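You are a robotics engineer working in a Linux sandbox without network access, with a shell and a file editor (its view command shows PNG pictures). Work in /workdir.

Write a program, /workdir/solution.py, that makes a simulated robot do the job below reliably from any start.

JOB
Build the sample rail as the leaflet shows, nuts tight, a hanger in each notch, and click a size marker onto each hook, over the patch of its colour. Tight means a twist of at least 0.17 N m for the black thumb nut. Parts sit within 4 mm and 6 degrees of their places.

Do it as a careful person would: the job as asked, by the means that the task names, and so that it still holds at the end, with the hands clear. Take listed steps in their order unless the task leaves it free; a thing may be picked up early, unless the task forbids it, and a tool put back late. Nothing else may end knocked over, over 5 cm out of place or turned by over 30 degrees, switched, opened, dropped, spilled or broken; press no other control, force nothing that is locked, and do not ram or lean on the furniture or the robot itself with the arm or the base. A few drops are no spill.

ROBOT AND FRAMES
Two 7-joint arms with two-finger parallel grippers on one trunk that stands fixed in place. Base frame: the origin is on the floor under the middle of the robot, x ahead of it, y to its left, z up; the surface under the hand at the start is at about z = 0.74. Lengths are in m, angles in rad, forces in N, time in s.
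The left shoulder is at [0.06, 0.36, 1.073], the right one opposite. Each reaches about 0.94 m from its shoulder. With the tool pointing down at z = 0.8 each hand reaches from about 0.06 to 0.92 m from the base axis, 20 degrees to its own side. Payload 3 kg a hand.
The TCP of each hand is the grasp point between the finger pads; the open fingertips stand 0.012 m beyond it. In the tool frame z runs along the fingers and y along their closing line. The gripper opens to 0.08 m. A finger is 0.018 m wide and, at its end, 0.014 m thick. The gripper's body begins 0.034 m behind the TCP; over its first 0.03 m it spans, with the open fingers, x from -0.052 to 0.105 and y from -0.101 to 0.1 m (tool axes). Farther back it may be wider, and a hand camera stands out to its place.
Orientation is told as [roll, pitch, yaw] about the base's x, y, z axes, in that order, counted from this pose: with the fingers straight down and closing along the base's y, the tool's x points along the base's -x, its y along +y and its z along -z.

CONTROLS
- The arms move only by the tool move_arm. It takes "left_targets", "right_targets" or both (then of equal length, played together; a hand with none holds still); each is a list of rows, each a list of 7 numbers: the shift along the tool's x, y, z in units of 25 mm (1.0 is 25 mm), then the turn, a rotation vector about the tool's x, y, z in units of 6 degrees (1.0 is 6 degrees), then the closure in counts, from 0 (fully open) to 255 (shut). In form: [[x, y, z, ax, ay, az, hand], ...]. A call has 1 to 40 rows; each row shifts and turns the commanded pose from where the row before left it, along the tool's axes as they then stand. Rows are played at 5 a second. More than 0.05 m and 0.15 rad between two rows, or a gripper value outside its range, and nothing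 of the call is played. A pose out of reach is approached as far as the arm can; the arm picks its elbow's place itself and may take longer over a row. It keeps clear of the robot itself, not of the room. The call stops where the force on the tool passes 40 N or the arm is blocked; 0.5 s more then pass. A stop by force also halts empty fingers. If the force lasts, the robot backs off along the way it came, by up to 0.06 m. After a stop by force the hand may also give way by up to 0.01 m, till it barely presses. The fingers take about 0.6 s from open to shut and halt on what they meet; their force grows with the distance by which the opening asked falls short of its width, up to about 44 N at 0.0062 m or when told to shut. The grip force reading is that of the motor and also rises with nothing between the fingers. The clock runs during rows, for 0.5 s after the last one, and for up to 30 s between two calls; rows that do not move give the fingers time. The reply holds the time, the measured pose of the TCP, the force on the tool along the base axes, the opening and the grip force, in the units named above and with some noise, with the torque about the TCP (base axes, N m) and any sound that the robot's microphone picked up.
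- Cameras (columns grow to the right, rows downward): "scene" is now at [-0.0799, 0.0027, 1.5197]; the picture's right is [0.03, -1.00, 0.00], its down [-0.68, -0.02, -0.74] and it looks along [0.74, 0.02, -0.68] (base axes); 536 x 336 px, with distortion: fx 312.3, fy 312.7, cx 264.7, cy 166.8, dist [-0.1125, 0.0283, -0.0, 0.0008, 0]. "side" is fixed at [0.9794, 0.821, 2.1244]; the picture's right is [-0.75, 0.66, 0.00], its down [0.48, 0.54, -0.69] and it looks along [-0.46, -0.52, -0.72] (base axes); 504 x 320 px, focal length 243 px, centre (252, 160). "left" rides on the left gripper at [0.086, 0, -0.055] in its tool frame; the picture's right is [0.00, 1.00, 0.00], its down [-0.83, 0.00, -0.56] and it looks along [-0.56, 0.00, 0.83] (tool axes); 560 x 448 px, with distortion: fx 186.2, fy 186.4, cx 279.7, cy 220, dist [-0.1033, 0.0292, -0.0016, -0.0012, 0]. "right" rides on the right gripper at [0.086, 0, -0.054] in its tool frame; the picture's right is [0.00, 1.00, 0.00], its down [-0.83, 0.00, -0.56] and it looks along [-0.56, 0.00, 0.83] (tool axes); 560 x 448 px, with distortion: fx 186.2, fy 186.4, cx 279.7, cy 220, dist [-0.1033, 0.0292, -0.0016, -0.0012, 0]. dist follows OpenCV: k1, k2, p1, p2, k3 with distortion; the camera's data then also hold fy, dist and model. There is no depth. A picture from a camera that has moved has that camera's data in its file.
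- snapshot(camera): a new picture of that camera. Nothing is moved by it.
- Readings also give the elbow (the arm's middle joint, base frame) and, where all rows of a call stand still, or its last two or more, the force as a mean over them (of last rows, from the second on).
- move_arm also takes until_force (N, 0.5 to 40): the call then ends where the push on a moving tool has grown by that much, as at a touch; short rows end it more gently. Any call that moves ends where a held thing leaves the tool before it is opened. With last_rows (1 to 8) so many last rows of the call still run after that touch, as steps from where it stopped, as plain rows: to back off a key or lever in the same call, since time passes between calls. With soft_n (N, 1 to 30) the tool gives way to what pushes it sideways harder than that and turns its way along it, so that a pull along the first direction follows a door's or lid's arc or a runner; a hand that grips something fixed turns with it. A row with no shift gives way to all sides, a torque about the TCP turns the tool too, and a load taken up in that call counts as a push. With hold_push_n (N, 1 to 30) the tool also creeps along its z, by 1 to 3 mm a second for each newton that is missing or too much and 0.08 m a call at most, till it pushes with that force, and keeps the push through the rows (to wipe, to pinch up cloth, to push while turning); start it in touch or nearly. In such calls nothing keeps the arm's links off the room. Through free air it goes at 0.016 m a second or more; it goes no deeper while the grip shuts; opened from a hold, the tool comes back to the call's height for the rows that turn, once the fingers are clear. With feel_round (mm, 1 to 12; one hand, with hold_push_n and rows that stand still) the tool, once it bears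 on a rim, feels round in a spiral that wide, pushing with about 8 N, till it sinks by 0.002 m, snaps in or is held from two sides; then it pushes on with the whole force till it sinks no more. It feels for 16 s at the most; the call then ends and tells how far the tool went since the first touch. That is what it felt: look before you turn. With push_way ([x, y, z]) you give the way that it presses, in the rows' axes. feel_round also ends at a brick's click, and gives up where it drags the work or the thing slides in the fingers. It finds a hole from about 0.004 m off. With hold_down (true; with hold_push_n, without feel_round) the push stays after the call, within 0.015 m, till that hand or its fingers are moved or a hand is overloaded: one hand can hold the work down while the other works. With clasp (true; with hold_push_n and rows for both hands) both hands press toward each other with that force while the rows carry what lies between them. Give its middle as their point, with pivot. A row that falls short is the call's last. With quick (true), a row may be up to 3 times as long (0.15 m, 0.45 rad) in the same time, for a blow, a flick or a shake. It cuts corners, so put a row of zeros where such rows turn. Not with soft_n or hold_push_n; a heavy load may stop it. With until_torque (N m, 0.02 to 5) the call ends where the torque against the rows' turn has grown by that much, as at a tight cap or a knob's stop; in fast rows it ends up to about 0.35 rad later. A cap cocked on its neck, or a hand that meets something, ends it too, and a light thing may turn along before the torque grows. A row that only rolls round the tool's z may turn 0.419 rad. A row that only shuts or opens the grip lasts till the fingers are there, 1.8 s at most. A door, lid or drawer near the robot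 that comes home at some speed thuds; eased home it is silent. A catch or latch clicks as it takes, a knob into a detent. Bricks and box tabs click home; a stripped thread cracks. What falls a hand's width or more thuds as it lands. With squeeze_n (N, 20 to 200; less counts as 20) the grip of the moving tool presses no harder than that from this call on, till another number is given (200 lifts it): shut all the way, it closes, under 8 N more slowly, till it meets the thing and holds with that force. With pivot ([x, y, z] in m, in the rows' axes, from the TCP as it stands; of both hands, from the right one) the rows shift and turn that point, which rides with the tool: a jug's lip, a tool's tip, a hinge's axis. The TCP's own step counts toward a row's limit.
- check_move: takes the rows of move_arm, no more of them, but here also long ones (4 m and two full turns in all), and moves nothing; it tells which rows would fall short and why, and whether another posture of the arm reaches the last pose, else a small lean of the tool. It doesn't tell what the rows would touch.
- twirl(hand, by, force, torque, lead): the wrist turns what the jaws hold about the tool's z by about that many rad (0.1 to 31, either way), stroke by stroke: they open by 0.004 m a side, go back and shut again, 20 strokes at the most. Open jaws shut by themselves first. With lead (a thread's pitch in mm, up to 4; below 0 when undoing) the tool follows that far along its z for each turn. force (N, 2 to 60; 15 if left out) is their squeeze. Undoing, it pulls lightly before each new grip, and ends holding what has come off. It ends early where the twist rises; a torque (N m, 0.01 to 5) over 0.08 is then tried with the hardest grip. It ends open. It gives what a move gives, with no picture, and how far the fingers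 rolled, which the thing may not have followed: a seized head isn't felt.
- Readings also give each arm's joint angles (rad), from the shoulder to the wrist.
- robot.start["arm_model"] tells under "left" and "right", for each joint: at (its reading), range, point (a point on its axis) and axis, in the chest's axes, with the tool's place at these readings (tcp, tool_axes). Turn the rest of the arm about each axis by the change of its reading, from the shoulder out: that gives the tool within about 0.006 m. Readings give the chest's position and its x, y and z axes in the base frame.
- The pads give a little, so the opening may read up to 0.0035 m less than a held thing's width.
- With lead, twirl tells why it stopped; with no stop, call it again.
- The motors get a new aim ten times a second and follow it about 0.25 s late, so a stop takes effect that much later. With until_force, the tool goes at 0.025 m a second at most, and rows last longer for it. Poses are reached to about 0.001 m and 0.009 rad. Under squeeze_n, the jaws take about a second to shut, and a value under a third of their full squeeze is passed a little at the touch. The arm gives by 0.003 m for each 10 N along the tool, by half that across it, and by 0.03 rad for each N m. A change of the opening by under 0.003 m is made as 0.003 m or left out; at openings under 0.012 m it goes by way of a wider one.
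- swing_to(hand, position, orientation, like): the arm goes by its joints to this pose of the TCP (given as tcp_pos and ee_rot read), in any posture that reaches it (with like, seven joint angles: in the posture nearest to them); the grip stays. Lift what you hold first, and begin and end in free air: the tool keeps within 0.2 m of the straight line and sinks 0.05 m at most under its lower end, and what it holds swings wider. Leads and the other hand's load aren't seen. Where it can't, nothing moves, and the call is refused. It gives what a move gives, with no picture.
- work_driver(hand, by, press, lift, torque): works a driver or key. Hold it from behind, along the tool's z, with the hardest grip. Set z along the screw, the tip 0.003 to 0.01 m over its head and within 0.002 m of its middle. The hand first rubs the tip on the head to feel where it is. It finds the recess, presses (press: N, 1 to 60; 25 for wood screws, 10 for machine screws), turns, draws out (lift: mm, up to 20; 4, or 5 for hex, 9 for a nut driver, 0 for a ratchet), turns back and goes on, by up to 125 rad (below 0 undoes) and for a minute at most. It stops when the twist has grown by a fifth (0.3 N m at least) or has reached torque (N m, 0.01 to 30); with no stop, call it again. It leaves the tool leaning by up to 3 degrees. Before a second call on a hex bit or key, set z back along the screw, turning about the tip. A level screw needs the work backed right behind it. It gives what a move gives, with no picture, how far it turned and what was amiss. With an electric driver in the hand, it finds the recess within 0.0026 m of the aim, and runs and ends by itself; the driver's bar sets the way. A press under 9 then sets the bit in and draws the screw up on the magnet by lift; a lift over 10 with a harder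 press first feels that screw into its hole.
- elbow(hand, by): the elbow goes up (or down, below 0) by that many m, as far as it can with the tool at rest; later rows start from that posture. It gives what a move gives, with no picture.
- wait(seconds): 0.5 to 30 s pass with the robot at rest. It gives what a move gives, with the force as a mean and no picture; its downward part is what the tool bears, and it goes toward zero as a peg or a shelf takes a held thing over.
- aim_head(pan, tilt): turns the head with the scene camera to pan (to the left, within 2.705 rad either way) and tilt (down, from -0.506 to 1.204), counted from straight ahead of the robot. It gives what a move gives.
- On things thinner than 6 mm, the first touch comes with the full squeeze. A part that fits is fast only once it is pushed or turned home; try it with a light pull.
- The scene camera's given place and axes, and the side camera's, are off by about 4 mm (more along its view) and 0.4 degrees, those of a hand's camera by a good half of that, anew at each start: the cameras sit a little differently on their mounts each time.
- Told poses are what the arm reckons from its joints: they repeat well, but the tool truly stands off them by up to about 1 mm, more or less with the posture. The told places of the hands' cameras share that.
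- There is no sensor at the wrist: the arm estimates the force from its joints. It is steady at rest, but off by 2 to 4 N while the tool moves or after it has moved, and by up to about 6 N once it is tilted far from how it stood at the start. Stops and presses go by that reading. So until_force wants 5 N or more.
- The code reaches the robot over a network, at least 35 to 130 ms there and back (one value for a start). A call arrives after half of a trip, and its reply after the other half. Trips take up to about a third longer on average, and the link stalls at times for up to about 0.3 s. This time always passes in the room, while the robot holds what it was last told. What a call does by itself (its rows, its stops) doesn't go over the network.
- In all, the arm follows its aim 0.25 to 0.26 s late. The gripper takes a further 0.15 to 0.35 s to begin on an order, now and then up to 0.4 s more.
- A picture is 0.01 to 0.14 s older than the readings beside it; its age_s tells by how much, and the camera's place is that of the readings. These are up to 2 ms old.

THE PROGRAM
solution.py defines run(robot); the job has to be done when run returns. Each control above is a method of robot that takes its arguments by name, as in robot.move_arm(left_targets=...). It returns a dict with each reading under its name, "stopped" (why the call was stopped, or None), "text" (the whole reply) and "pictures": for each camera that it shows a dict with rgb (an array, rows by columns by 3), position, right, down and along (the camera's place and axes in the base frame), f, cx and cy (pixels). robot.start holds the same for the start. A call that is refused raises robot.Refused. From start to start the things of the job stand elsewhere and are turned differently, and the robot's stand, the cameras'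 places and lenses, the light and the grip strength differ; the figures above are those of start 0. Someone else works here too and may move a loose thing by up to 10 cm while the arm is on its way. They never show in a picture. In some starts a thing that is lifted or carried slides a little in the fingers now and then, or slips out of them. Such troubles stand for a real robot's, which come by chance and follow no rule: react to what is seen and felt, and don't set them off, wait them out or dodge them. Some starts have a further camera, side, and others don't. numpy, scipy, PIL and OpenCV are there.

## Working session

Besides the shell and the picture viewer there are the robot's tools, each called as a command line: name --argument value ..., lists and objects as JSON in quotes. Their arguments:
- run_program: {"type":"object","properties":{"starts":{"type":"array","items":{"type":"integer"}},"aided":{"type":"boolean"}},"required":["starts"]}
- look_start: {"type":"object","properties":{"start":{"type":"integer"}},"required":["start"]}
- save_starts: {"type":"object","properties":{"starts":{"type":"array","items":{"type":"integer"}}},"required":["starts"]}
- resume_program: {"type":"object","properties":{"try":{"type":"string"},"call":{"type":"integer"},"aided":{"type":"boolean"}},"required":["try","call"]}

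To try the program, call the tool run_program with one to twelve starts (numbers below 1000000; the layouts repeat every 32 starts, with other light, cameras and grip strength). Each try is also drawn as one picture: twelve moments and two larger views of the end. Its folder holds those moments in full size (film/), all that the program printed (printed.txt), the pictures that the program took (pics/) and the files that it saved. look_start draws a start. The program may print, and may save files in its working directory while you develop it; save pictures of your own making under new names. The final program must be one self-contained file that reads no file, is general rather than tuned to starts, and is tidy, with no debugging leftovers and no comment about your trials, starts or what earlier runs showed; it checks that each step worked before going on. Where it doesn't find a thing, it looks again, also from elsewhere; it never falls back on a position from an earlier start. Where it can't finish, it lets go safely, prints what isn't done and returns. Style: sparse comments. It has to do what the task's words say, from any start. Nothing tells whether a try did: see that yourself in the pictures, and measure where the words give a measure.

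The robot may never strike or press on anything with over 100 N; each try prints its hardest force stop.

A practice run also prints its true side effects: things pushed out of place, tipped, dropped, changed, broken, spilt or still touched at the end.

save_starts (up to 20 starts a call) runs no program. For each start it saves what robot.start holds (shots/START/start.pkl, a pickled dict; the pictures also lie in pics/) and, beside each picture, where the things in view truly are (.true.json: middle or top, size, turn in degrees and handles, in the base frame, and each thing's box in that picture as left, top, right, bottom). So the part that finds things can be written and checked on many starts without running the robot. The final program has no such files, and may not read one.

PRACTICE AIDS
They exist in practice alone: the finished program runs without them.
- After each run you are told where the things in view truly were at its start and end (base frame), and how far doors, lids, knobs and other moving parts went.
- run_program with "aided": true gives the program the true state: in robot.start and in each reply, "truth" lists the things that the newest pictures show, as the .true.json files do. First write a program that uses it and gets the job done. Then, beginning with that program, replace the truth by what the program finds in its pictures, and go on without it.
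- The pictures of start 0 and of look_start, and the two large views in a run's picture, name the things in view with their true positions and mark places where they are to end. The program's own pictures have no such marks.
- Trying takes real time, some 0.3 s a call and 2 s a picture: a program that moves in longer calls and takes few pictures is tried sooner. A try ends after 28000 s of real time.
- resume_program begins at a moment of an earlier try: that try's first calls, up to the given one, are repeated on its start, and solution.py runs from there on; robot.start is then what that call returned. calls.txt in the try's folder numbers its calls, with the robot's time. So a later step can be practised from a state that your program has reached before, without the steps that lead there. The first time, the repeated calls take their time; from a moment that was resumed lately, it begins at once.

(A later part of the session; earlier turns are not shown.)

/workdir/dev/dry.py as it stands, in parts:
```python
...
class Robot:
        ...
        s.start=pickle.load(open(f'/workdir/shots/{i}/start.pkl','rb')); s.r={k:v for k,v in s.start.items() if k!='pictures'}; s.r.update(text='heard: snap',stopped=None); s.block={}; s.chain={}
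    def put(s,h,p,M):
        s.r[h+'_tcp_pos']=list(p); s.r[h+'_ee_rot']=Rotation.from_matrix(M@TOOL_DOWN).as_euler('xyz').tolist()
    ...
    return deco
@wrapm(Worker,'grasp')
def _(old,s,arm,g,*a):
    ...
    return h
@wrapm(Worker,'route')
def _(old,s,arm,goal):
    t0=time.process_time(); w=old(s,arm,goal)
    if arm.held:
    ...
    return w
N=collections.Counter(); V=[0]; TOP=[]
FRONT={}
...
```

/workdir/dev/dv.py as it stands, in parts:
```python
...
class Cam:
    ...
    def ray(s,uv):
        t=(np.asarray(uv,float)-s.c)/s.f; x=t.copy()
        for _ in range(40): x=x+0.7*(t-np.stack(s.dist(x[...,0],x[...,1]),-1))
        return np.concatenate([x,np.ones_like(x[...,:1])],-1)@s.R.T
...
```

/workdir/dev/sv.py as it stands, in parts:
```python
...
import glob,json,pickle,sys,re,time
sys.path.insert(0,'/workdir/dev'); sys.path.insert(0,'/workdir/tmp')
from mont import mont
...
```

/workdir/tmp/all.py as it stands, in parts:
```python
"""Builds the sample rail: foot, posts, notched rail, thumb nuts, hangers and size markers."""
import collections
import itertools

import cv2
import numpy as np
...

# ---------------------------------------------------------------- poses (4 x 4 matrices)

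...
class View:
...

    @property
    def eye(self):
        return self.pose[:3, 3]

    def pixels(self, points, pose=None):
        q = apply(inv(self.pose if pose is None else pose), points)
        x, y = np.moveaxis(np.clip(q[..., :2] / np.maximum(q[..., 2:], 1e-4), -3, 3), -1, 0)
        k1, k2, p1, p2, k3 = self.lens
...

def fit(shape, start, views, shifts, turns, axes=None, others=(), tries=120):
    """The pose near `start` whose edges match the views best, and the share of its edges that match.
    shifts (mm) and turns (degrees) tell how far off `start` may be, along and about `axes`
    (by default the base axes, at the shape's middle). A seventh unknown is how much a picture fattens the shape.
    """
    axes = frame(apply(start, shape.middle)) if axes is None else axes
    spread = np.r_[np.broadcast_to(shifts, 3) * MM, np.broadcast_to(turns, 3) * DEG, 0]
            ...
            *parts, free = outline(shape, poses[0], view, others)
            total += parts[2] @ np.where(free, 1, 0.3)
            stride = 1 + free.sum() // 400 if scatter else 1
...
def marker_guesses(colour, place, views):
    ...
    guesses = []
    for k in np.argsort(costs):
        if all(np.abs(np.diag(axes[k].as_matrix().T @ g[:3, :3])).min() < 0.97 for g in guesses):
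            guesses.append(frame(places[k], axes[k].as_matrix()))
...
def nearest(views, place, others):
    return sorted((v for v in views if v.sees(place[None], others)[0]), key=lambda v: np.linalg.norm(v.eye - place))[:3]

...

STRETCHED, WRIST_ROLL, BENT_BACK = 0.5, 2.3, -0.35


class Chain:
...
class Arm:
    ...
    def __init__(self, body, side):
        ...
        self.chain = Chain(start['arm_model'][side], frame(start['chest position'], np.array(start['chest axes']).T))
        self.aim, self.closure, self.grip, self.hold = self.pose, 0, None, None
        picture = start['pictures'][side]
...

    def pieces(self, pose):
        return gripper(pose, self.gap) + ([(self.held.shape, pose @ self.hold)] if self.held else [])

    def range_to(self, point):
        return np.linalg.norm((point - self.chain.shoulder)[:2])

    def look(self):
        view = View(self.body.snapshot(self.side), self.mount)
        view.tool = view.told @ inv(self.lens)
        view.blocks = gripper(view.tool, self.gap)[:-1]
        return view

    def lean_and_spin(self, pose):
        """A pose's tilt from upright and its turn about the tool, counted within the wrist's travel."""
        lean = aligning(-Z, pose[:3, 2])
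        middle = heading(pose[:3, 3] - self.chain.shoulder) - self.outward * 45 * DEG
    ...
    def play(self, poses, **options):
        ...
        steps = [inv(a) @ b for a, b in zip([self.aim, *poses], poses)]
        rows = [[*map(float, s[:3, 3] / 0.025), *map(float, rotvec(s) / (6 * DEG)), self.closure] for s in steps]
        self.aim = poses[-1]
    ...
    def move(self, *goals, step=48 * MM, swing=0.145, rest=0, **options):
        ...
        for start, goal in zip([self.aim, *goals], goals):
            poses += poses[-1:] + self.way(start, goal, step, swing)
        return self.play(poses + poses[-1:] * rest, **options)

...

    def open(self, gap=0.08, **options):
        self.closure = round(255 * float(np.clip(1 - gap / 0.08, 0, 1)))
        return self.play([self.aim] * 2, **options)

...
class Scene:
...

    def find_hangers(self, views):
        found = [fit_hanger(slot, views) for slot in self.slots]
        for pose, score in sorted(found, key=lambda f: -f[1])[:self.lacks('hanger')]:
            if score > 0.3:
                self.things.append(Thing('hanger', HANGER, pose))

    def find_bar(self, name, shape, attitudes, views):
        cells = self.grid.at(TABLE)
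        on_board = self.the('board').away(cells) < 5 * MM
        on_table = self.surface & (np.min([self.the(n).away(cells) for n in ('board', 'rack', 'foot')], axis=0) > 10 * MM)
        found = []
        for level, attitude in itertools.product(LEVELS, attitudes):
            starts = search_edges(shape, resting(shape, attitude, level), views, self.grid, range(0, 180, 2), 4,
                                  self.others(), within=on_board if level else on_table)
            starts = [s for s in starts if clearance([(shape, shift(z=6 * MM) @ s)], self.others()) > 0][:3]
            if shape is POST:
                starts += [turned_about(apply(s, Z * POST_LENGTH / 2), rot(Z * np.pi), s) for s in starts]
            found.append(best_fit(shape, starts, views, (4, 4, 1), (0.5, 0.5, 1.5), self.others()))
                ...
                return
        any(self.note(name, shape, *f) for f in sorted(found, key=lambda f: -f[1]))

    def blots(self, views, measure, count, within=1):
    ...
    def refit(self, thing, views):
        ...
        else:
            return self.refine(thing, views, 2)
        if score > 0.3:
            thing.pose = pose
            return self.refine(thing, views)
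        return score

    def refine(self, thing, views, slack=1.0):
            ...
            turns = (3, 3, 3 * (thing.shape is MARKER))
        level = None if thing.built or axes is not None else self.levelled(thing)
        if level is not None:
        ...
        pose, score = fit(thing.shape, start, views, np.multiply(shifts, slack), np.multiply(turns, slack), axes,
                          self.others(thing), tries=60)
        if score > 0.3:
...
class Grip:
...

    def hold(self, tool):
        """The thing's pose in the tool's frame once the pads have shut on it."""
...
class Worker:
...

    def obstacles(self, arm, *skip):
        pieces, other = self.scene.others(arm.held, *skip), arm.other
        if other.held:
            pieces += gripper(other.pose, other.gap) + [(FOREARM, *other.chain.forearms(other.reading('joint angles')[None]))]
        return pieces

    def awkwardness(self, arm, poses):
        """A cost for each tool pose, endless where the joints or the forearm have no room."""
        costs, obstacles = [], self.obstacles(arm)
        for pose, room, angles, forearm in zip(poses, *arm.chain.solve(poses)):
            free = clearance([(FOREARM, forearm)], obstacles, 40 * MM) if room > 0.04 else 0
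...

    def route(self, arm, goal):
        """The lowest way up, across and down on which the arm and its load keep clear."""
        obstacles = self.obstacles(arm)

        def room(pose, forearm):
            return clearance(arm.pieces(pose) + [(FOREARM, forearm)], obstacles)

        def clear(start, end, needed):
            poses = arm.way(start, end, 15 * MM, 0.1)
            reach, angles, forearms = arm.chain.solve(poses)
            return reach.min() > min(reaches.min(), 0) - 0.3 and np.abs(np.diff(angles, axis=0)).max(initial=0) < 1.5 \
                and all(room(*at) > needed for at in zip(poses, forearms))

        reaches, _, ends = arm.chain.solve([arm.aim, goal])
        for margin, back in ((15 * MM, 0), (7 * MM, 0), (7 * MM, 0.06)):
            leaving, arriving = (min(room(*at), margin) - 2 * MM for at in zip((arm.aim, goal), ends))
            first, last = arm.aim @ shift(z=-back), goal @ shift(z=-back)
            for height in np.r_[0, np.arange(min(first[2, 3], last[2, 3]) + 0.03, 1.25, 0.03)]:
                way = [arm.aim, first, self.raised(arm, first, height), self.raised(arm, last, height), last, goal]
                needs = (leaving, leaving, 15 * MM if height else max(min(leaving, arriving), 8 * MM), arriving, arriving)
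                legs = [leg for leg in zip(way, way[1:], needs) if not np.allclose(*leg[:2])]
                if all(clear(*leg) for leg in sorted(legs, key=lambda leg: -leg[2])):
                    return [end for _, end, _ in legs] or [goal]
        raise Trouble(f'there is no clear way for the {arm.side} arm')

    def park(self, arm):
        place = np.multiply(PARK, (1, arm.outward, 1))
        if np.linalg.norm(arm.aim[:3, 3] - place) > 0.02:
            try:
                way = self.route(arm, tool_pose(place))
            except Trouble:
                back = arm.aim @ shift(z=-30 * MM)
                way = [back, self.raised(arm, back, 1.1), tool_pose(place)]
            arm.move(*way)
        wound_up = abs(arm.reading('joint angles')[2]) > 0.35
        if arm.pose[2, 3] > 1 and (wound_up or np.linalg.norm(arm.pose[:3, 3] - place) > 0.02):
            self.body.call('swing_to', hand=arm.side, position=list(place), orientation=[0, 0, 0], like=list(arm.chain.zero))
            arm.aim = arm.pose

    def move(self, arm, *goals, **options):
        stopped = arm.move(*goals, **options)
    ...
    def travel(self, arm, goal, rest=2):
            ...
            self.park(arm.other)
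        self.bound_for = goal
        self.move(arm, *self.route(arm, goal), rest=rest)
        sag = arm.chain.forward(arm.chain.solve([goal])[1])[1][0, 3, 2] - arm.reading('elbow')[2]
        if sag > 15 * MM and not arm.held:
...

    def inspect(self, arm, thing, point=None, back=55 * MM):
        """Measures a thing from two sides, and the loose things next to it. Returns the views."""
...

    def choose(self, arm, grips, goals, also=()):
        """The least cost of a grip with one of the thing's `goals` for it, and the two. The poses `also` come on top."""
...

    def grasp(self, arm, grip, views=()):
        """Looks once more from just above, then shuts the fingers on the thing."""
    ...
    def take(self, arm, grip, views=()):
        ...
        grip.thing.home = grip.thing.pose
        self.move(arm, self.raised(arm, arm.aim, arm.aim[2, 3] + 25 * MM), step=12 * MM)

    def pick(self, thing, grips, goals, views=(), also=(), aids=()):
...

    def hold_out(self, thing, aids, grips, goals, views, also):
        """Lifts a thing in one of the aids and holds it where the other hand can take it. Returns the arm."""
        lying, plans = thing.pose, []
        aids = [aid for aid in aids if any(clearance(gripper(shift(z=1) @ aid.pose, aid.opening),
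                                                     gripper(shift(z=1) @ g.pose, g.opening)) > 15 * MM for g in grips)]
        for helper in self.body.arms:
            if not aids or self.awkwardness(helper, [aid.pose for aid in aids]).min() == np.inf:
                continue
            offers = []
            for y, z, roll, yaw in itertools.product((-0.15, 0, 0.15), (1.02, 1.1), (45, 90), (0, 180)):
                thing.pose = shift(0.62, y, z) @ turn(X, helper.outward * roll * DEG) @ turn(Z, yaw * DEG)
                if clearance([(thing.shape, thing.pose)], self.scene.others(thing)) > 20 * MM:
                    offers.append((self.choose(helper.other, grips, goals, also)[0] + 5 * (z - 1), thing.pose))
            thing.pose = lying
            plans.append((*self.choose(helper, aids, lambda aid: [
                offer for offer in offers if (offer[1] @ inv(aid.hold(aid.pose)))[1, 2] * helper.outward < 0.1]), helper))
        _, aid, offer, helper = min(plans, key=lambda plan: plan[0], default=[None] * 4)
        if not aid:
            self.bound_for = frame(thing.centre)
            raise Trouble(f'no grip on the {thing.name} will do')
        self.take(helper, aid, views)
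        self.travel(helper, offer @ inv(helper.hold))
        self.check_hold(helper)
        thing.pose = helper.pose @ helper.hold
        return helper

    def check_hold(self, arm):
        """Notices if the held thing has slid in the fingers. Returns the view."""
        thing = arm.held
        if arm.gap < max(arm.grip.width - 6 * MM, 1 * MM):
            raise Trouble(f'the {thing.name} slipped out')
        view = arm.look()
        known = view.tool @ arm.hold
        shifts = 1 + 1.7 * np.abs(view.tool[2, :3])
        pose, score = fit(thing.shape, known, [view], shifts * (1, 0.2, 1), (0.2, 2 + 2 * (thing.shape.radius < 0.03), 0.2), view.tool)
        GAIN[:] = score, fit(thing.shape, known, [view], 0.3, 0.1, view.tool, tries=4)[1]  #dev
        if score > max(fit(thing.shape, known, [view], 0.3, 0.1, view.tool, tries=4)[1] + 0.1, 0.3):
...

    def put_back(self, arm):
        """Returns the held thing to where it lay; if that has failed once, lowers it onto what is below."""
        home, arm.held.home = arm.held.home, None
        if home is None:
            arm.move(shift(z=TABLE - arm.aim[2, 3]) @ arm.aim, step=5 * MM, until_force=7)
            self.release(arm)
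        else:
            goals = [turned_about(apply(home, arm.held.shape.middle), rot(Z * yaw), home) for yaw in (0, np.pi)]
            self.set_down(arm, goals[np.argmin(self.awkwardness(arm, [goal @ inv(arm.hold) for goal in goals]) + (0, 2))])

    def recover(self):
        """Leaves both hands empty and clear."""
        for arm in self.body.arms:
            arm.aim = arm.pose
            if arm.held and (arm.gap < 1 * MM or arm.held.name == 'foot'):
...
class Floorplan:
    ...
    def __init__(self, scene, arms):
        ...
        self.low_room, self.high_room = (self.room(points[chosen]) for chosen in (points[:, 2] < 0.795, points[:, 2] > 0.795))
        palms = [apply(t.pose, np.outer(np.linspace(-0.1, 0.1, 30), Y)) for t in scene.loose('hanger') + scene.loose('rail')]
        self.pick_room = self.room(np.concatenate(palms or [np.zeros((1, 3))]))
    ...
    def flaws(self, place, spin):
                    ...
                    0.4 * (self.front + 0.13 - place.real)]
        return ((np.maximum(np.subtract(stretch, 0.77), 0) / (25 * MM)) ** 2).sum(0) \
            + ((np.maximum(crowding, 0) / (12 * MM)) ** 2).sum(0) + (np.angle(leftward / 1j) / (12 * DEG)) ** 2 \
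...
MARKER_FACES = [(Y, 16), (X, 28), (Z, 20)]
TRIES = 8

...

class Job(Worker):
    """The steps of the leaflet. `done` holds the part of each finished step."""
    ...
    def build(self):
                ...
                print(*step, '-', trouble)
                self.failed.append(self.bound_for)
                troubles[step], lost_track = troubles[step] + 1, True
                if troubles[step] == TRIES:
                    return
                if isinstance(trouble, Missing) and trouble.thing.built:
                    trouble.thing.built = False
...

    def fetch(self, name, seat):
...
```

```bash
cd /workdir && cp -r src tmp/src_bak_020 && cat > tmp/e1.py <<'EOF'
import sys; sys.path.insert(0,'/workdir/dev')
from ed import *
sub('g','import collections\nimport itertools','import collections\nimport contextlib\nimport heapq\nimport itertools')
sub('a','''    def pieces(self, pose):
        return gripper(pose, self.gap) + ([(self.held.shape, pose @ self.hold)] if self.held else [])
''','''    def pieces(self, pose):
        if self.held:
            return gripper(pose, self.grip.width) + [(self.held.shape, pose @ self.hold)]
        return gripper(pose, self.opening)

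    @contextlib.contextmanager
    def imagined(self, **state):
        """Lets plans be tried as if the arm were in another state."""
        real = dict(vars(self))
        vars(self).update(state)
        try:
            yield
        finally:
            vars(self).update(real)
''')
sub('a','self.aim, self.closure, self.grip, self.hold = self.pose, 0, None, None','self.aim, self.opening, self.grip, self.hold = self.pose, OPEN, None, None')
sub('a','STRETCHED, WRIST_ROLL, BENT_BACK = 0.5, 2.3, -0.35\n','STRETCHED, WRIST_ROLL, BENT_BACK = 0.5, 2.3, -0.35\nOPEN = 80 * MM\n')
sub('a','''        rows = [[*map(float, s[:3, 3] / 0.025), *map(float, rotvec(s) / (6 * DEG)), self.closure] for s in steps]''','''        closure = round(255 * (1 - self.opening / OPEN))
        rows = [[*map(float, s[:3, 3] / 0.025), *map(float, rotvec(s) / (6 * DEG)), closure] for s in steps]''')
between('a','    def open(self','        return self.play([self.aim] * 2','''    def open(self, gap=OPEN, **options):
        self.opening = float(gap)
''')
sub('a','''            poses += poses[-1:] + self.way(start, goal, step, swing)
''','''            sinks = start[2, 3] - goal[2, 3] > 0.3 * distance(start, goal)
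            poses += poses[-1:] + self.way(start, goal, min(step, 25 * MM) if sinks else step, swing)
''')
between('h','    def obstacles(','    def awkwardness','''    def obstacles(self, arm, *skip):
        pieces, other = self.scene.others(arm.held, *skip), arm.other
        if other.held:
            pieces += gripper(other.aim, other.grip.width) + [(FOREARM, *other.chain.solve([other.aim])[2])]
        return pieces

''')
sub('h','''        costs, obstacles = [], self.obstacles(arm)
''','''        if not poses:
            return np.zeros(0)
        costs, obstacles = [], self.obstacles(arm)
''')
between('h','    def route(','    def move(self, arm','''    def route(self, arm, goal):
        """The lowest way up, across and down on which the arm and its load keep clear, if there is one."""
        obstacles = self.obstacles(arm)

        def room(pose, forearm):
            return clearance(arm.pieces(pose) + [(FOREARM, forearm)], obstacles)

        def clear(start, end, needed):
            poses = arm.way(start, end, np.clip(2 * needed, 7 * MM, 15 * MM), 0.1)
            reach, angles, forearms = arm.chain.solve(poses)
            return reach.min() > min(reaches.min(), 0) - 0.3 and np.abs(np.diff(angles, axis=0)).max(initial=0) < 1.5 \\
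                and all(room(*at) > needed for at in zip(poses, forearms))

        def way_out(pose, needed):
            steps = [pose, pose @ shift(z=-0.06), *(frame(rot(Z * k * 45 * DEG) @ X * d) @ pose for d in (0.06, 0.13) for k in range(8))]
            return next((s for s in steps if clear(s, self.raised(arm, s, 1.1), needed) and clear(pose, s, needed)), pose)

        reaches, _, ends = arm.chain.solve([arm.aim, goal])
        rooms = [room(*at) for at in zip((arm.aim, goal), ends)]
        if rooms[1] < -2 * MM:
            return None
        for margin, detour in ((15 * MM, False), (7 * MM, False), (7 * MM, True)):
            leaving, arriving = np.minimum(rooms, margin) - 2 * MM
            first, last = (way_out(arm.aim, leaving), way_out(goal, arriving)) if detour else (arm.aim, goal)
            for height in np.r_[0, np.arange(min(first[2, 3], last[2, 3]) + 0.03, 1.25, 0.03)]:
                way = [arm.aim, first, self.raised(arm, first, height), self.raised(arm, last, height), last, goal]
                needs = (leaving, leaving, 15 * MM if height else max(min(leaving, arriving), 8 * MM), arriving, arriving)
                legs = [leg for leg in zip(way, way[1:], needs) if not np.allclose(*leg[:2])]
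                if all(clear(*leg) for leg in sorted(legs, key=lambda leg: -leg[2])):
                    return [end for _, end, _ in legs] or [goal]
        return None

    def park(self, arm):
        place = np.multiply(PARK, (1, arm.outward, 1))
        if np.linalg.norm(arm.aim[:3, 3] - place) > 0.02:
            way = self.route(arm, tool_pose(place))
            if not way:
                back = arm.aim @ shift(z=-30 * MM)
                arm.move(back, self.raised(arm, back, 1.1), step=10 * MM)
            arm.move(*way or [tool_pose(place)])
        wound_up = abs(arm.reading('joint angles')[2]) > 0.35
        if arm.pose[2, 3] > 1 and (wound_up or np.linalg.norm(arm.pose[:3, 3] - place) > 0.02):
            self.body.call('swing_to', hand=arm.side, position=list(place), orientation=[0, 0, 0], like=list(arm.chain.zero))
            arm.aim = arm.pose

''')
sub('h','''        self.bound_for = goal
        self.move(arm, *self.route(arm, goal), rest=rest)
''','''        self.bound_for, way = goal, self.route(arm, goal)
        if not way:
            raise Trouble(f'there is no clear way for the {arm.side} arm')
        self.move(arm, *way, rest=rest)
''')
between('h','        for k in np.argsort(costs):\n            if costs[k] < np.inf and clearance(arm.pieces(poses[k])','    def inspect(','''        free = (poses[k] for k in np.argsort(costs) if costs[k] < np.inf and clearance(arm.pieces(poses[k]), self.obstacles(arm)) > 15 * MM)
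        for pose in itertools.islice(free, 6):
            if self.route(arm, pose):
                self.travel(arm, pose)
                return arm.look()
        raise Trouble('a place is out of sight')

''')
between('h','    def choose(','    def grasp(','''    def options(self, arm, grips, goals, also=()):
        """Grips with one of the thing's `goals` for each, as (cost, grip, goal) from the cheapest on.

        The thing has to pass the poses `also` as well.
        """
        def strain(tools):
            return self.awkwardness(arm, [t @ shift(z=-back) for t in tools for back in (0, HOVER)]).reshape(-1, 2).max(1)

        def crowding(grip, tools):
            backed = [tool @ shift(z=-back) for tool in tools for back in (0, 0.012, 0.026, HOVER)]
            return max(self.tightness(backed, grip.opening, obstacles), self.tightness(tools, grip.width, obstacles))

        def add(cost, *entry):
            if cost < np.inf:
                heapq.heappush(queue, (cost, next(serial), *entry))

        queue, serial, obstacles = [], itertools.count(), self.obstacles(arm, *(grip.thing for grip in grips[:1]))
        for grip, cost in zip(grips, strain([grip.pose for grip in grips])):
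            add(cost + grip.cost, 'take', grip, None)
        while queue:
            cost, _, check, grip, goal = heapq.heappop(queue)
            tool_at = inv(grip.hold(grip.pose))
            if check == 'take' and grip.fits:
                tools = [pose @ tool_at for pose in also]
                add(cost + crowding(grip, [grip.pose, *tools]) + strain(tools).max(initial=0), 'carry', grip, None)
            elif check == 'carry':
                choices = goals(grip)
                for (extra, goal), more in zip(choices, strain([goal @ tool_at for _, goal in choices])):
                    add(cost + extra + more, 'leave', grip, goal)
            elif check == 'leave':
                add(cost + crowding(grip, [goal @ tool_at]), None, grip, goal)
            elif not check:
                yield cost, grip, goal

    def choose(self, arm, grips, goals, also=(), suits=lambda grip, goal: True):
        """The cheapest of the options for which there is a way to the thing and on to its goal."""
        failures = collections.Counter()
        for cost, grip, goal in self.options(arm, grips, goals, also):
            if failures[grip] > 1:
                continue
            hold = grip.hold(grip.pose)
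            with arm.imagined(opening=grip.opening):
                way = self.route(arm, grip.pose @ shift(z=-HOVER))
            with arm.imagined(aim=self.lifted(arm, grip.pose), grip=grip, hold=hold):
                way = way and self.route(arm, shift(z=30 * MM) @ goal @ inv(hold))
            if way and suits(grip, goal):
                return cost, grip, goal
            failures[grip] += 1
            if sum(failures.values()) > 12:
                break
        return np.inf, None, None

''')
sub('h','''        self.move(arm, self.raised(arm, arm.aim, arm.aim[2, 3] + 25 * MM), step=12 * MM)
''','''        self.move(arm, self.lifted(arm, arm.aim), step=12 * MM)
''')
sub('h','''    def route(self, arm, goal):''','''    def lifted(self, arm, pose):
        return self.raised(arm, pose, pose[2, 3] + 25 * MM)

    def route(self, arm, goal):''')
sub('h','''    def hold(self, tool):''','''    @property
    def fits(self):
        """Whether the open gripper keeps off the thing itself."""
        pieces, thing = gripper(shift(z=1) @ self.pose, self.opening), [(self.thing.shape, shift(z=1) @ self.thing.pose)]
        return clearance(pieces[:2], thing) > -0.5 * MM and clearance(pieces[2:], thing) > 3 * MM

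    def hold(self, tool):''')
EOF
python tmp/e1.py && grep -n "closure\|\.route(" src/*.py dev/*.py | cut -c1-150; cat dev/sv.py | head -40; cat dev/ev.py | head -40
```

```text
src/30_arms.py:144:        closure = round(255 * (1 - self.opening / OPEN))
src/30_arms.py:145:        rows = [[*map(float, s[:3, 3] / 0.025), *map(float, rotvec(s) / (6 * DEG)), closure] for s in steps]
src/50_handling.py:119:            way = self.route(arm, tool_pose(place))
src/50_handling.py:137:        self.bound_for, way = goal, self.route(arm, goal)
src/50_handling.py:174:            if self.route(arm, pose):
src/50_handling.py:245:                way = self.route(arm, grip.pose @ shift(z=-HOVER))
src/50_handling.py:247:                way = way and self.route(arm, shift(z=30 * MM) @ goal @ inv(hold))
"""dev helpers on top of the src modules"""
import glob,json,pickle,sys,re,time
sys.path.insert(0,'/workdir/dev'); sys.path.insert(0,'/workdir/tmp')
from mont import mont
exec(compile(''.join(open(f).read() for f in sorted(glob.glob('/workdir/src/*.py'))),'/workdir/tmp/all.py','exec'))
open('/workdir/tmp/all.py','w').write(''.join(open(f).read() for f in sorted(glob.glob('/workdir/src/*.py'))))
np.set_printoptions(precision=4,suppress=True,linewidth=160)
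def load(f):
    d=json.load(open(f[:-4]+'.json')); d['rgb']=cv2.imread(f)[:,:,::-1].copy(); return d
def draw(view,items,s=3,pad=25,gain=1.0,others=(),full=False,text=''):
    im=cv2.resize(np.clip(view.rgb[:,:,::-1]*gain,0,255).astype(np.uint8),None,fx=s,fy=s,interpolation=cv2.INTER_CUBIC); U=[]
    for k,(sh,T) in enumerate(items):
        p,n,w,_,fr=outline(sh,T,view,others); p=p[fr]; uv=(view.pixels(apply(T,p))+0.5)*s-0.5; U.append(uv)
        for q in uv: cv2.circle(im,(int(round(q[0]*4)),int(round(q[1]*4))),3,[(255,0,255),(0,255,0),(255,255,0)][k%3],-1,cv2.LINE_AA,2)
    if not full and sum(map(len,U)):
        U=np.concatenate(U); a=np.maximum(U.min(0)-pad*s,0).astype(int); b=(U.max(0)+pad*s).astype(int); im=im[a[1]:b[1],a[0]:b[0]].copy()
    cv2.putText(im,text,(2,12),0,0.45,(0,255,255),1)
    return im
def fitbox(im,w,h):
    s=min(w/im.shape[1],h/im.shape[0]); return cv2.resize(im,None,fx=s,fy=s,interpolation=cv2.INTER_AREA if s<1 else cv2.INTER_CUBIC)
def show(T): return '%s %s'%(np.round(T[:3,3]*1e3,1),np.round(Rotation.from_matrix(T[:3,:3]).as_euler('xyz',degrees=True),1))
"""in-hand pictures of a batch with true poses"""
from rv import *
SH=dict(post=POST,rail=RAIL,nut=NUT,hanger=HANGER); KEY=dict(rail='notched',hanger='small')
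def truths(run):
    f=open(f'/workdir/runs/{run}/truths.pkl','rb'); T={}
    try:
        while True: c,p,cam,t=pickle.load(f); T[p]=(cam,t)
    except EOFError: return T
def pics(run): return [None]+sorted(names(run,1,99999),key=lambda n:int(n.split('_')[0]))
def holds(prefix,kinds):
    for d in sorted(glob.glob(f'/workdir/runs/{prefix}*')):
        run=d.split('/')[-1]; job=state(run); T=truths(run)
        for l in open(d+'/log.txt'):
            m=re.search(r'#\d+p(\d+)\s+hold gap([\d.]+) .*? (\w+) (\[.*?\]) err',l)
            if not m: continue
            kind=m[3] if m[3] in SH else 'marker'; c=int(m[1]); cam,t=T[c]
            if kind not in kinds: continue
            q=min((q for q in t if KEY.get(m[3],m[3]) in q['name']),key=lambda q:np.linalg.norm(np.array(q['centre'])*1e3-eval(m[4])))
            if q['tilt']>1 or q['centre'][2]<.83: continue
            v=view(job,run,pics(run)[c],float(m[2])*MM); sh=SH.get(kind,MARKER); y=heading(v.tool[:3,1]); y+=np.round(wrap(q['yaw']*DEG-y)/(np.pi/2))*np.pi/2
            yield run,c,kind,sh,v,flat(*q['centre'],y)@frame(-sh.middle)
def refits(prefix,kinds,low=True):
    for d in sorted(glob.glob(f'/workdir/runs/{prefix}*')):
        run=d.split('/')[-1]; job=state(run); T=truths(run); P=pics(run); last=None
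        for l in open(d+'/log.txt'):
            m=re.search(r'#\d+p(\d+)\s+refit (\d) s.*? (\w+) (\[.*?\]) err',l)
            if not m or m[1]==last: continue
            last=m[1]; kind=m[3] if m[3] in SH or m[3]=='foot' else 'marker'; c=int(m[1]); cam,t=T[c]
            if kind not in kinds or low!=(eval(m[4])[2]<800): continue
            q=min((q for q in t if KEY.get(m[3],m[3]) in q['name']),key=lambda q:np.linalg.norm(np.array(q['centre'])*1e3-eval(m[4])))
            yield run,c,m[3],[view(job,run,P[k]) for k in range(c-int(m[2])+1,c+1)],q,l
```

```bash
cd /workdir && cat > tmp/e2.py <<'EOF'
import sys; sys.path.insert(0,'/workdir/dev')
from ed import *
between('h','    def options(','    def grasp(','''    def options(self, arm, grips, goals, also=()):
        """Grips with one of the thing's `goals` for each, as (cost, grip, goal) from the cheapest on.

        The thing has to pass the poses `also` as well. By then the other hand will be out of the way.
        """
        def strain(tools):
            return self.awkwardness(arm, [t @ shift(z=-back) for t in tools for back in (0, HOVER)]).reshape(-1, 2).max(1)

        def crowding(grip, tools):
            backed = [tool @ shift(z=-back) for tool in tools for back in (0, 0.012, 0.026, HOVER)]
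            obstacles = self.obstacles(arm, grip.thing)
            return max(self.tightness(backed, grip.opening, obstacles), self.tightness(tools, grip.width, obstacles))

        def add(cost, *entry):
            if cost < np.inf:
                heapq.heappush(queue, (cost, next(serial), *entry))

        queue, serial = [], itertools.count()
        for grip, cost in zip(grips, strain([grip.pose for grip in grips])):
            add(cost + grip.cost, 'take', grip, None)
        while queue:
            cost, _, check, grip, goal = heapq.heappop(queue)
            tool_at = inv(grip.hold(grip.pose))
            if not check:
                yield cost, grip, goal
            elif check == 'take' and grip.fits:
                add(cost + crowding(grip, [grip.pose]), 'carry', grip, None)
            with arm.other.imagined(grip=None):
                if check == 'carry':
                    tools, choices = [pose @ tool_at for pose in also], goals(grip)
                    cost += crowding(grip, tools) + strain(tools).max() if also else 0
                    for (extra, goal), more in zip(choices, strain([goal @ tool_at for _, goal in choices if cost < np.inf])):
                        add(cost + extra + more, 'leave', grip, goal)
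                elif check == 'leave':
                    add(cost + crowding(grip, [goal @ tool_at]), None, grip, goal)

    def choose(self, arm, grips, goals, also=(), suits=lambda grip, goal: True):
        """The cheapest of the options for which there is a way to the thing and on to its goal."""
        failures = collections.Counter()
        for cost, grip, goal in self.options(arm, grips, goals, also):
            if failures[grip] > 2:
                continue
            hold = grip.hold(grip.pose)
            with arm.imagined(opening=grip.opening):
                way = self.route(arm, grip.pose @ shift(z=-HOVER))
            with arm.imagined(aim=self.lifted(arm, grip.pose), grip=grip, hold=hold), arm.other.imagined(grip=None):
                way = way and self.route(arm, shift(z=30 * MM) @ goal @ inv(hold))
            if way and suits(grip, goal):
                return cost, grip, goal
            failures[grip] += 1
            if sum(failures.values()) > 15:
                break
        return np.inf, None, None

''')
between('h','    def hold_out(','    def check_hold(','''    def hold_out(self, thing, aids, grips, goals, views, also):
        """Lifts a thing in one of the aids and holds it where the other hand can take it. Returns the arm."""
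        def offers():
            for y, z, roll, yaw in itertools.product((-0.15, 0, 0.15), (1.02, 1.1), (0, 45, 90), range(0, 360, 90)):
                offer = shift(0.62, y, z) @ turn(X, helper.outward * roll * DEG) @ turn(Z, yaw * DEG)
                with imagined(thing, pose=offer):
                    free = clearance([(thing.shape, offer)], self.scene.others(thing)) > 20 * MM
                    cost = next(self.options(helper.other, grips, goals, also), [np.inf])[0] if free else np.inf
                if cost < np.inf:
                    yield cost + 5 * (z - 1), offer

        def on_own_side(aid):
            tool_at = inv(aid.hold(aid.pose))
            return [(cost, offer) for cost, offer in offered if (offer @ tool_at)[1, 2] * helper.outward < 0.1]

        def taken_over(aid, offer):
            with imagined(helper, aim=offer @ inv(aid.hold(aid.pose)), grip=aid), imagined(thing, pose=offer):
                return self.choose(helper.other, grips, goals, also)[1]

        aids = [aid for aid in aids if any(clearance(gripper(shift(z=1) @ aid.pose, aid.opening),
                                                     gripper(shift(z=1) @ g.pose, g.opening)) > 15 * MM for g in grips)]
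        nearer = self.body.nearer_arm(thing.centre)
        for helper in (nearer, nearer.other):
            if next(self.options(helper, aids, lambda aid: [(0, shift(z=0.1) @ thing.pose)]), None):
                offered = list(offers())
                _, aid, offer = self.choose(helper, aids, on_own_side, suits=taken_over)
                if aid:
                    self.take(helper, aid, views)
                    self.travel(helper, offer @ inv(helper.hold))
                    self.check_hold(helper)
                    thing.pose = helper.pose @ helper.hold
                    return helper
        self.bound_for = frame(thing.centre)
        raise Trouble(f'no grip on the {thing.name} will do')

''')
between('a','    @contextlib.contextmanager','    def range_to','')
sub('g','''# ---------------------------------------------------------------- poses''','''@contextlib.contextmanager
def imagined(subject, **state):
    """Lets plans be tried as if an arm or a thing were in another state."""
    real = {name: getattr(subject, name) for name in state}
    vars(subject).update(state)
    try:
        yield
    finally:
        vars(subject).update(real)


# ---------------------------------------------------------------- poses''')
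sub('h','arm.other.imagined(','imagined(arm.other, ',0)
sub('h','arm.imagined(','imagined(arm, ',0)
between('h','    def put_back(','    def recover(','''    def put_back(self, arm):
        """Returns the held thing to where it lay; if that fails, lowers it onto what is below."""
        thing, goals = arm.held, []
        home, thing.home = thing.home, None
        if home is not None:
            goals = [turned_about(apply(home, thing.shape.middle), rot(Z * yaw), home) for yaw in (0, np.pi)]
        for goal in goals:
            tool = goal @ inv(arm.hold)
            if self.awkwardness(arm, [tool])[0] + self.tightness([tool], arm.grip.opening, self.obstacles(arm)) < np.inf:
                return self.set_down(arm, goal)
        arm.move(shift(z=TABLE - arm.aim[2, 3]) @ arm.aim, step=5 * MM, until_force=7)
        return self.release(arm)

''')
EOF
python tmp/e2.py && sed -i 's/^    def put(s,h,p,M):/    def put(s,h,p,M):/' dev/dry.py && time dev/dryall.sh 0 1 2 3
```

```text
0 left [] n 9 23 foot [0.7  0.06] 122 top 0.82 t1008 cpu80 []
1 left [] n 11 20 foot [0.67 0.04] 90 top 0.94 t968 cpu65 []
2 left [] n 1 21 foot [0.72 0.01] -88 top 0.8 t774 cpu58 []
Traceback (most recent call last):
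  File "/workdir/dev/dry.py", line 108, in <module>
    N.clear(); TOP.clear(); LOG.clear(); t0=time.process_time(); job=make(i); job.build(); F=job.scene.the('foot').pose
                                                                              ~~~~~~~~~^^
  File "/workdir/tmp/all.py", line 1618, in build
    self.perform(step)
    ~~~~~~~~~~~~^^^^^^
  File "/workdir/dev/dry.py", line 41, in <lambda>
    old=getattr(cls,name); setattr(cls,name,lambda self,*a,**k:f(old,self,*a,**k))
                                                               ~^^^^^^^^^^^^^^^^^
  File "/workdir/dev/dry.py", line 104, in _
    old(s,step)
    ~~~^^^^^^^^
  File "/workdir/tmp/all.py", line 1605, in perform
    self.done[step] = work(*step[1:])
                      ~~~~^^^^^^^^^^^
  File "/workdir/tmp/all.py", line 1719, in set_post
    return self.deliver(*self.pick(post, grips, lambda grip: spun(seat, 4), views), seat, SOCKET_TOP - POST_SEAT)
                         ~~~~~~~~~^^^^^^^^^^^^^^^^^^^^^^^^^^^^^^^^^^^^^^^^^^^^^^^^
  File "/workdir/dev/dry.py", line 41, in <lambda>
    old=getattr(cls,name); setattr(cls,name,lambda self,*a,**k:f(old,self,*a,**k))
                                                               ~^^^^^^^^^^^^^^^^^
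  File "/workdir/dev/dry.py", line 54, in _
    t0=time.process_time(); arm,goal=old(s,t,*a,**k); g=arm.grip
                                     ~~~^^^^^^^^^^^^
  File "/workdir/tmp/all.py", line 1330, in pick
    _, grip, goal = self.choose(arm, grips, goals, also)
                    ~~~~~~~~~~~^^^^^^^^^^^^^^^^^^^^^^^^^
  File "/workdir/tmp/all.py", line 1289, in choose
    way = way and self.route(arm, shift(z=30 * MM) @ goal @ inv(hold))
                  ~~~~~~~~~~^^^^^^^^^^^^^^^^^^^^^^^^^^^^^^^^^^^^^^^^^^
  File "/workdir/dev/dry.py", line 41, in <lambda>
    old=getattr(cls,name); setattr(cls,name,lambda self,*a,**k:f(old,self,*a,**k))
                                                               ~^^^^^^^^^^^^^^^^^
  File "/workdir/dev/dry.py", line 66, in _
    TOP.append((arm.held.shape is MARKER and goal[2,3]<.85,max(p[2,3] for p in w),time.process_time()-t0))
                                                                               ^
TypeError: 'NoneType' object is not iterable
real	3m38.671s
user	3m37.458s
sys	0m0.393s
```

```bash
cd /workdir && cat > tmp/e3.py <<'EOF'
import sys; sys.path.insert(0,'/workdir/dev')
from ed import *
# views
sub('v','def fit(shape, start, views, shifts, turns, axes=None, others=(), tries=120):','def fit(shape, start, views, shifts, turns, axes=None, others=(), tries=120, doubt=0.3):')
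sub('v','''    (by default the base axes, at the shape's middle). A seventh unknown is how much a picture fattens the shape.
''','''    (by default the base axes, at the shape's middle). A seventh unknown is how much a picture fattens the shape.
    Edges that the others hide count against the match with the weight `doubt`.
''')
sub('v','np.where(free, 1, 0.3)','np.where(free, 1, doubt)')
sub('f','if v.sees(place[None], others)[0])','if v.sees(place[None] + 8 * MM * Z, others)[0])')
# scene
sub('s','self.others(thing), tries=60)','self.others(thing), 60, 0)')
between('s','    def find_hangers(','    def find_bar(','''    def find_hangers(self, views):
        found = sorted((fit_hanger(slot, views) for slot in self.slots), key=lambda f: -f[1])[:self.lacks('hanger')]
        for pose, score in found:
            if score < 0.45:
                pose, score = max((pose, score), self.fallen_hanger(views), key=lambda f: f[1])
            if score > 0.33:
                self.things.append(Thing('hanger', HANGER, pose))

    def fallen_hanger(self, views):
        known = [(t.shape, t.pose) for t in self.things if t.shape in (HANGER, RAIL, POST, LEAFLET)]
        images = [(view.white_bars() - 0.4) * ~view.covered(known) for view in views]
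        grid = Grid((self.front - 0.08, -0.6), (self.the('leaflet').pose[0, 3], 0.72), 4 * MM)
        starts = [pose @ turn(Z, flip) for pose in search_space(HANGER_CORE, views, images, grid, 3) for flip in (0, np.pi)]
        pose, score = best_fit(HANGER, starts, views, 3, 2, self.others())
        return pose, score * (score > FIT_NEEDED)

''')
sub('s','''        any(self.note(name, shape, *f) for f in sorted(found, key=lambda f: -f[1]))
''','''        found += [fit(shape, pose, views, (4, 4, 5), 3, others=self.others()) for pose, score in found if score]
        any(self.note(name, shape, *f) for f in sorted(found, key=lambda f: -f[1]))
''')
sub('s','''        else:
            return self.refine(thing, views, 2)
''','''        elif thing.name == 'hanger' and not (thing.built or thing.stands):
            pose, score = best_fit(HANGER, [thing.pose, thing.pose @ turn(Z, np.pi)], views, 3, 2, others)
        else:
            return self.refine(thing, views, 2)
''')
sub('s','level = None if thing.built or axes is not None else self.levelled(thing)',"level = None if thing.built or thing.shape is HANGER else self.levelled(thing)")
sub('s','''            thing.pose = pose
        return score

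    def upright_place''','''            thing.pose = shift(z=max(TABLE - bounds([(thing.shape, pose)])[0, 0, 2], 0)) @ pose
        return score

    def upright_place''')
# foot
sub('p',"palms = [apply(t.pose, np.outer(np.linspace(-0.1, 0.1, 30), Y)) for t in scene.loose('hanger') + scene.loose('rail')]",
 "palms = [t.centre + np.outer(np.linspace(-0.1, 0.1, 30), np.cross(Z, t.pose[:3, 0]))\n                 for t in scene.loose('hanger') + scene.loose('rail')]")
sub('p','0.77), 0) / (25 * MM))','0.77), 0) / (18 * MM))')
# job
sub('j','TRIES = 8','TRIES = 12')
sub('j','for _ in range(25):','for _ in range(40):')
sub('j','''                self.failed.append(self.bound_for)
                troubles[step], lost_track = troubles[step] + 1, True
                if troubles[step] == TRIES:
                    return
                if isinstance(trouble, Missing) and trouble.thing.built:
                    trouble.thing.built = False
                    self.done = {s: part for s, part in self.done.items() if part is not trouble.thing}
''','''                if not any(arm.held and arm.gap < 1 * MM for arm in self.body.arms):
                    self.failed.append(self.bound_for)
                troubles[step], lost_track = troubles[step] + 1, True
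                if troubles[step] == TRIES:
                    return
                if isinstance(trouble, Missing) and trouble.thing.built:
                    self.done = {s: part for s, part in self.done.items() if part is not trouble.thing}
                for thing in self.scene.things:
                    thing.built &= thing in self.done.values()
''')
sub('j','''        grips = bar_grips(foot, [(socket / MM, 0)], [(X, 27), (Y, 27)], 23, [(t, abs(t) / 30) for t in (0, -15, 15, -28, 28)])
''','''        grips = [grip for axis, cost in ((X, not drive), (Y, 2 * bool(drive)))
                 for grip in bar_grips(foot, [(socket / MM, cost)], [(axis, 27)], 23, [(t, abs(t) / 30) for t in (0, -15, 15, -28, 28)])]
''')
sub('j','''        if stopped or self.scene.refine(foot, [view], 3) < 0.3:
''','''        foot.pose, score = best_fit(FOOT, [foot.pose, *way[:-1]], [view], (5, 5, 0), (0, 0, 1.5), others)
        if stopped or score < 0.3:
''')
sub('j','''        socket = apply(foot.pose, (SOCKETS[number], 0, SOCKET_TOP))
        self.inspect(self.body.nearer_arm(socket), foot, socket)
        seat = foot.pose @ shift(SOCKETS[number], 0, POST_SEAT)
        if seated := self.found_seated('post', POST, seat):
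            return seated
''','''        if seated := self.found_seated('post', POST, foot.pose @ shift(SOCKETS[number], 0, POST_SEAT)):
            return seated
        socket = apply(foot.pose, (SOCKETS[number], 0, SOCKET_TOP))
        self.inspect(self.body.nearer_arm(socket), foot, socket)
        seat = foot.pose @ shift(SOCKETS[number], 0, POST_SEAT)
''')
between('j','    def tighten(','    def notch(','''    def straddle(self, arm, place, yaw):
        """Lowers the open fingers around a nut."""
        tool = tool_pose(place + Z * 9 * MM, yaw)
        arm.open(0.038)
        self.travel(arm, shift(z=30 * MM) @ tool)
        self.move(arm, tool, step=5 * MM, until_force=TOUCH)
        arm.settle(tool)

    def tighten(self, number):
        nut, seat = self.done['nut', number], RAIL_HEIGHT + EYE_HEIGHT + NUT_HEIGHT / 2
        arm = self.body.nearer_arm(nut.centre)
        self.inspect(arm, nut, back=45 * MM)
        self.straddle(arm, np.r_[nut.centre[:2], np.clip(nut.centre[2], seat, seat + NUT_ENTRY)], heading(nut.centre - arm.chain.shoulder))
        for _ in range(6):
            stopped = self.body.call('twirl', hand=arm.side, by=31, force=15, torque=TWIST, lead=1.0)['stopped']
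            arm.aim = arm.pose
            if stopped:
                break
        self.move(arm, shift(z=HOVER) @ arm.aim, step=20 * MM)
        if 'rose to the torque' not in str(stopped):
            raise Trouble(f'the nut is not tight: {stopped}')
        return self.accept(arm, nut, flat(*arm.aim[:2, 3], seat, 0), (5 * MM, 5 * MM, 2.5 * MM))

''')
between('j','        entries = [(0.1 * abs(k - number)','        try:\n            self.move(arm, *(pose @ inv(arm.hold) for pose in way_in)','''        before, others = seat @ shift(-35 * MM, 0, THREADED), self.scene.others(hanger)

        def threading(entry):
            return [entry, entry @ turn(Y, -30 * DEG) @ shift(50 * MM), before]

        def entries(grip):
            tool_at = inv(grip.hold(grip.pose))
            for k in range(6):
                if not any(('hanger', j) in self.done for j in range(min(k, number), max(k, number) + 1)):
                    entry = self.notch(k) @ shift(-85 * MM, 0, THREADED) @ turn(Y, 30 * DEG)
                    yield 0.1 * abs(k - number) + self.tightness([threading(entry)[1] @ tool_at], grip.width, others), entry

        arm, entry = self.pick(hanger, hook_grips(hanger), entries, views, [shift(z=8 * MM) @ seat, before], frame_grips(hanger))
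        self.travel(arm, entry @ inv(arm.hold), 0)
        way_in = threading(entry)
''')
sub('h','[pose @ tool_at for pose in also], goals(grip)','[pose @ tool_at for pose in also], list(goals(grip))')
sub('j','''class Job(Worker):''','''def hook_grips(hanger):
    return (bar_grips(hanger, [((0, 0, 0), 0)], [(Y, 7)], 2, tilts(-20, 20, 15), Z)
            + bar_grips(hanger, [((0, 0, -2), 3)], [(X, 28)], 8, tilts(-60, 60, 25), Z))


def frame_grips(hanger):
    """Grips on the bar and the shoulders of a fallen hanger."""
    members = [([(x, 0, -112.5) for x in (0, -40, 40, -70, 70)], Z, 7),
               *(([(side * 55, 0, -68.5), (side * 85, 0, -79)], unit((side * 0.34, 0, 0.94)), 10) for side in (-1, 1))]
    return [grip for points, across, width in members
            for grip in bar_grips(hanger, [(p, abs(p[0]) / 100) for p in points], [(across, width), (Y, 7)], 2.5, tilts(-40, 40, 20)[::2])]


class Job(Worker):''')
sub('j','''        self.move(arm, shift(z=30 * MM) @ arm.aim, step=20 * MM)
        arm.open()
''','''        self.move(arm, self.lifted(arm, arm.aim), step=20 * MM)
        arm.open()
''')
sub('j','np.abs(thing.centre - place).max() < within:','(np.abs(thing.centre - place) < within).all():')
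between('j','    def review(','def run(','''    def straighten(self, number):
        """Centres a nut over its socket between the fingers, which do not squeeze it. Returns whether it was off."""
        foot, nut = self.scene.the('foot'), self.done['nut', number]
        arm = self.body.nearer_arm(nut.centre)
        self.scene.refine(foot, self.inspect(arm, nut, back=45 * MM))
        along, across, height = apply(inv(foot.pose), nut.centre)
        if abs(across) < 1.5 * MM:
            return False
        place, yaw = apply(foot.pose, (along, -np.sign(across) * MM, height)), heading(foot.pose[:3, 0])
        self.straddle(arm, place, min(yaw, yaw + np.pi, key=lambda yaw: self.awkwardness(arm, [tool_pose(place, yaw)])[0]))
        arm.open(0.026)
        arm.open(0.038)
        self.move(arm, self.lifted(arm, arm.aim), step=20 * MM)
        return True

    def review(self):
        """Sets the posts upright, and looks whether all hangers and markers still sit as they should."""
        for _ in range(3):
            if not sum(map(self.straighten, SOCKETS)):
                break
        first, second = (self.done['nut', number].centre for number in SOCKETS)
        rail = self.done['rail',]
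        rail.pose = flat(*(first + second)[:2] / 2, RAIL_HEIGHT, heading(second - first))
        arm = self.body.nearer_arm(rail.centre)
        self.look_at(arm, rail.centre, 0, 0.08)
        for number in range(6):
            hanger = self.accept(arm, self.done['hanger', number], self.notch(number), 6 * MM)
            self.accept(arm, self.done['marker', number], hanger.pose @ shift(z=MARKER_SEAT), 3 * MM)


''')
# harnesses
between('dev/dry.py',"@wrapm(Worker,'route')\ndef _(old,s,arm,goal):\n    t0","N=collections",'''@wrapm(Worker,'travel')
def _(old,s,arm,goal,*a):
    w=arm.held and s.route(arm,goal)
    if w:
        TOP.append((arm.held.shape is MARKER and goal[2,3]<.85,max(p[2,3] for p in w)))
        if V[0]: print(f'  carry top{TOP[-1][1]*1e3:.0f}')
    old(s,arm,goal,*a)
''')
sub('dev/dry.py',"    @wrapm(Worker,'route')\n    def _(old,s,arm,goal):\n        try: return old(s,arm,goal)","    @wrapm(Worker,'travel')\n    def _(old,s,arm,goal,*a):\n        try: return old(s,arm,goal,*a)")
between('d',"@wrapm(Worker,'route')","@wrapm(Worker,'grasp')",'''@wrapm(Job,'straighten')
def _(old,self,n):
    r=old(self,n); log('  straighten',n,r,np.round(apply(inv(self.scene.the('foot').pose),self.done['nut',n].centre)*1e3,1)); return r
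''')
EOF
python tmp/e3.py && time dev/dryall.sh 0 3 5 17
```

```text
0 left [] n 9 23 foot [0.7  0.06] 122 top 0.82 t1017 cpu88 []
3 left [] n 7 24 foot [0.67 0.02] 91 top 0.82 t1020 cpu94 []
5 left [] n 15 25 foot [0.66 0.1 ] 95 top 0.82 t1164 cpu113 []
17 left [] n 9 25 foot [ 0.64 -0.06] 84 top 0.82 t1057 cpu105 []
real	6m45.299s
user	6m41.643s
sys	0m0.413s
```

```bash
cd /workdir && for s in 164 170 180 182 190 160 177 165; do d=$(ls -d runs/020*start$s); echo "#### $d"; grep -n -A6 "DROP hanger" $d/log.txt | grep -E "DROP|==|!!" | cut -c1-260 | head -5; done; tail -3 runs/020*start173/log.txt | cut -c1-200; head -3 runs/020*start173/calls.txt
```

```text
#### runs/020_start164
125:870#329p72   DROP hanger from [779.3, 257.4, 863.7] [-0.0, 0.0, 19.1] at [778.2, 256.0, 979.7] [-0.1, -0.3, 19.8] truth []
127-906#346p77 == hanger 2 cpu61 [-0.0, -0.1]
130-913#350p79 !! hanger 2 - no grip on the hanger will do
#### runs/020_start170
240:1588#672p147   DROP hanger from [716.2, 262.0, 864.7] [-0.0, 0.0, 3.1] at [716.0, 262.6, 1029.9] [-0.4, 0.0, 3.0] truth [([719, 283, 824], 3.0, 20)]
242-1630#689p152 == hanger 2 cpu201 [-0.3, -0.1]
246-1650#699p155 !! hanger 2 - something is in the way to the hanger
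#### runs/020_start180
191:1208#507p112   DROP hanger from [778.9, 478.8, 863.4] [-0.2, 0.0, -18.8] at [728.8, 256.2, 1097.9] [-19.8, -6.3, 98.2] truth [([698, 267, 752], 93.0, 90)]
194-1284#537p123 == hanger 4 cpu129 [0.1, 0.1]
#### runs/020_start182
133:892#343p77   DROP hanger from [721.1, 499.0, 864.7] [0.0, -0.0, 15.5] at [725.1, 335.6, 950.7] [-14.7, 0.1, 101.9] truth []
137-968#374p88 == hanger 3 cpu86 [-0.3, 0.3]
#### runs/020_start190
#### runs/020_start160
#### runs/020_start177
#### runs/020_start165
581#287p73   judge blue [-488.    25.7 -190. ] 8 180
581#287p73   judge hanger5 [ 143.7 -190.2  -60. ] 173 0
581#287p73   judge green [-543.8  -98.4 -190. ] 12 180
1 3.3 s move_arm
2 5.1 s move_arm
3 7.8 s move_arm
```

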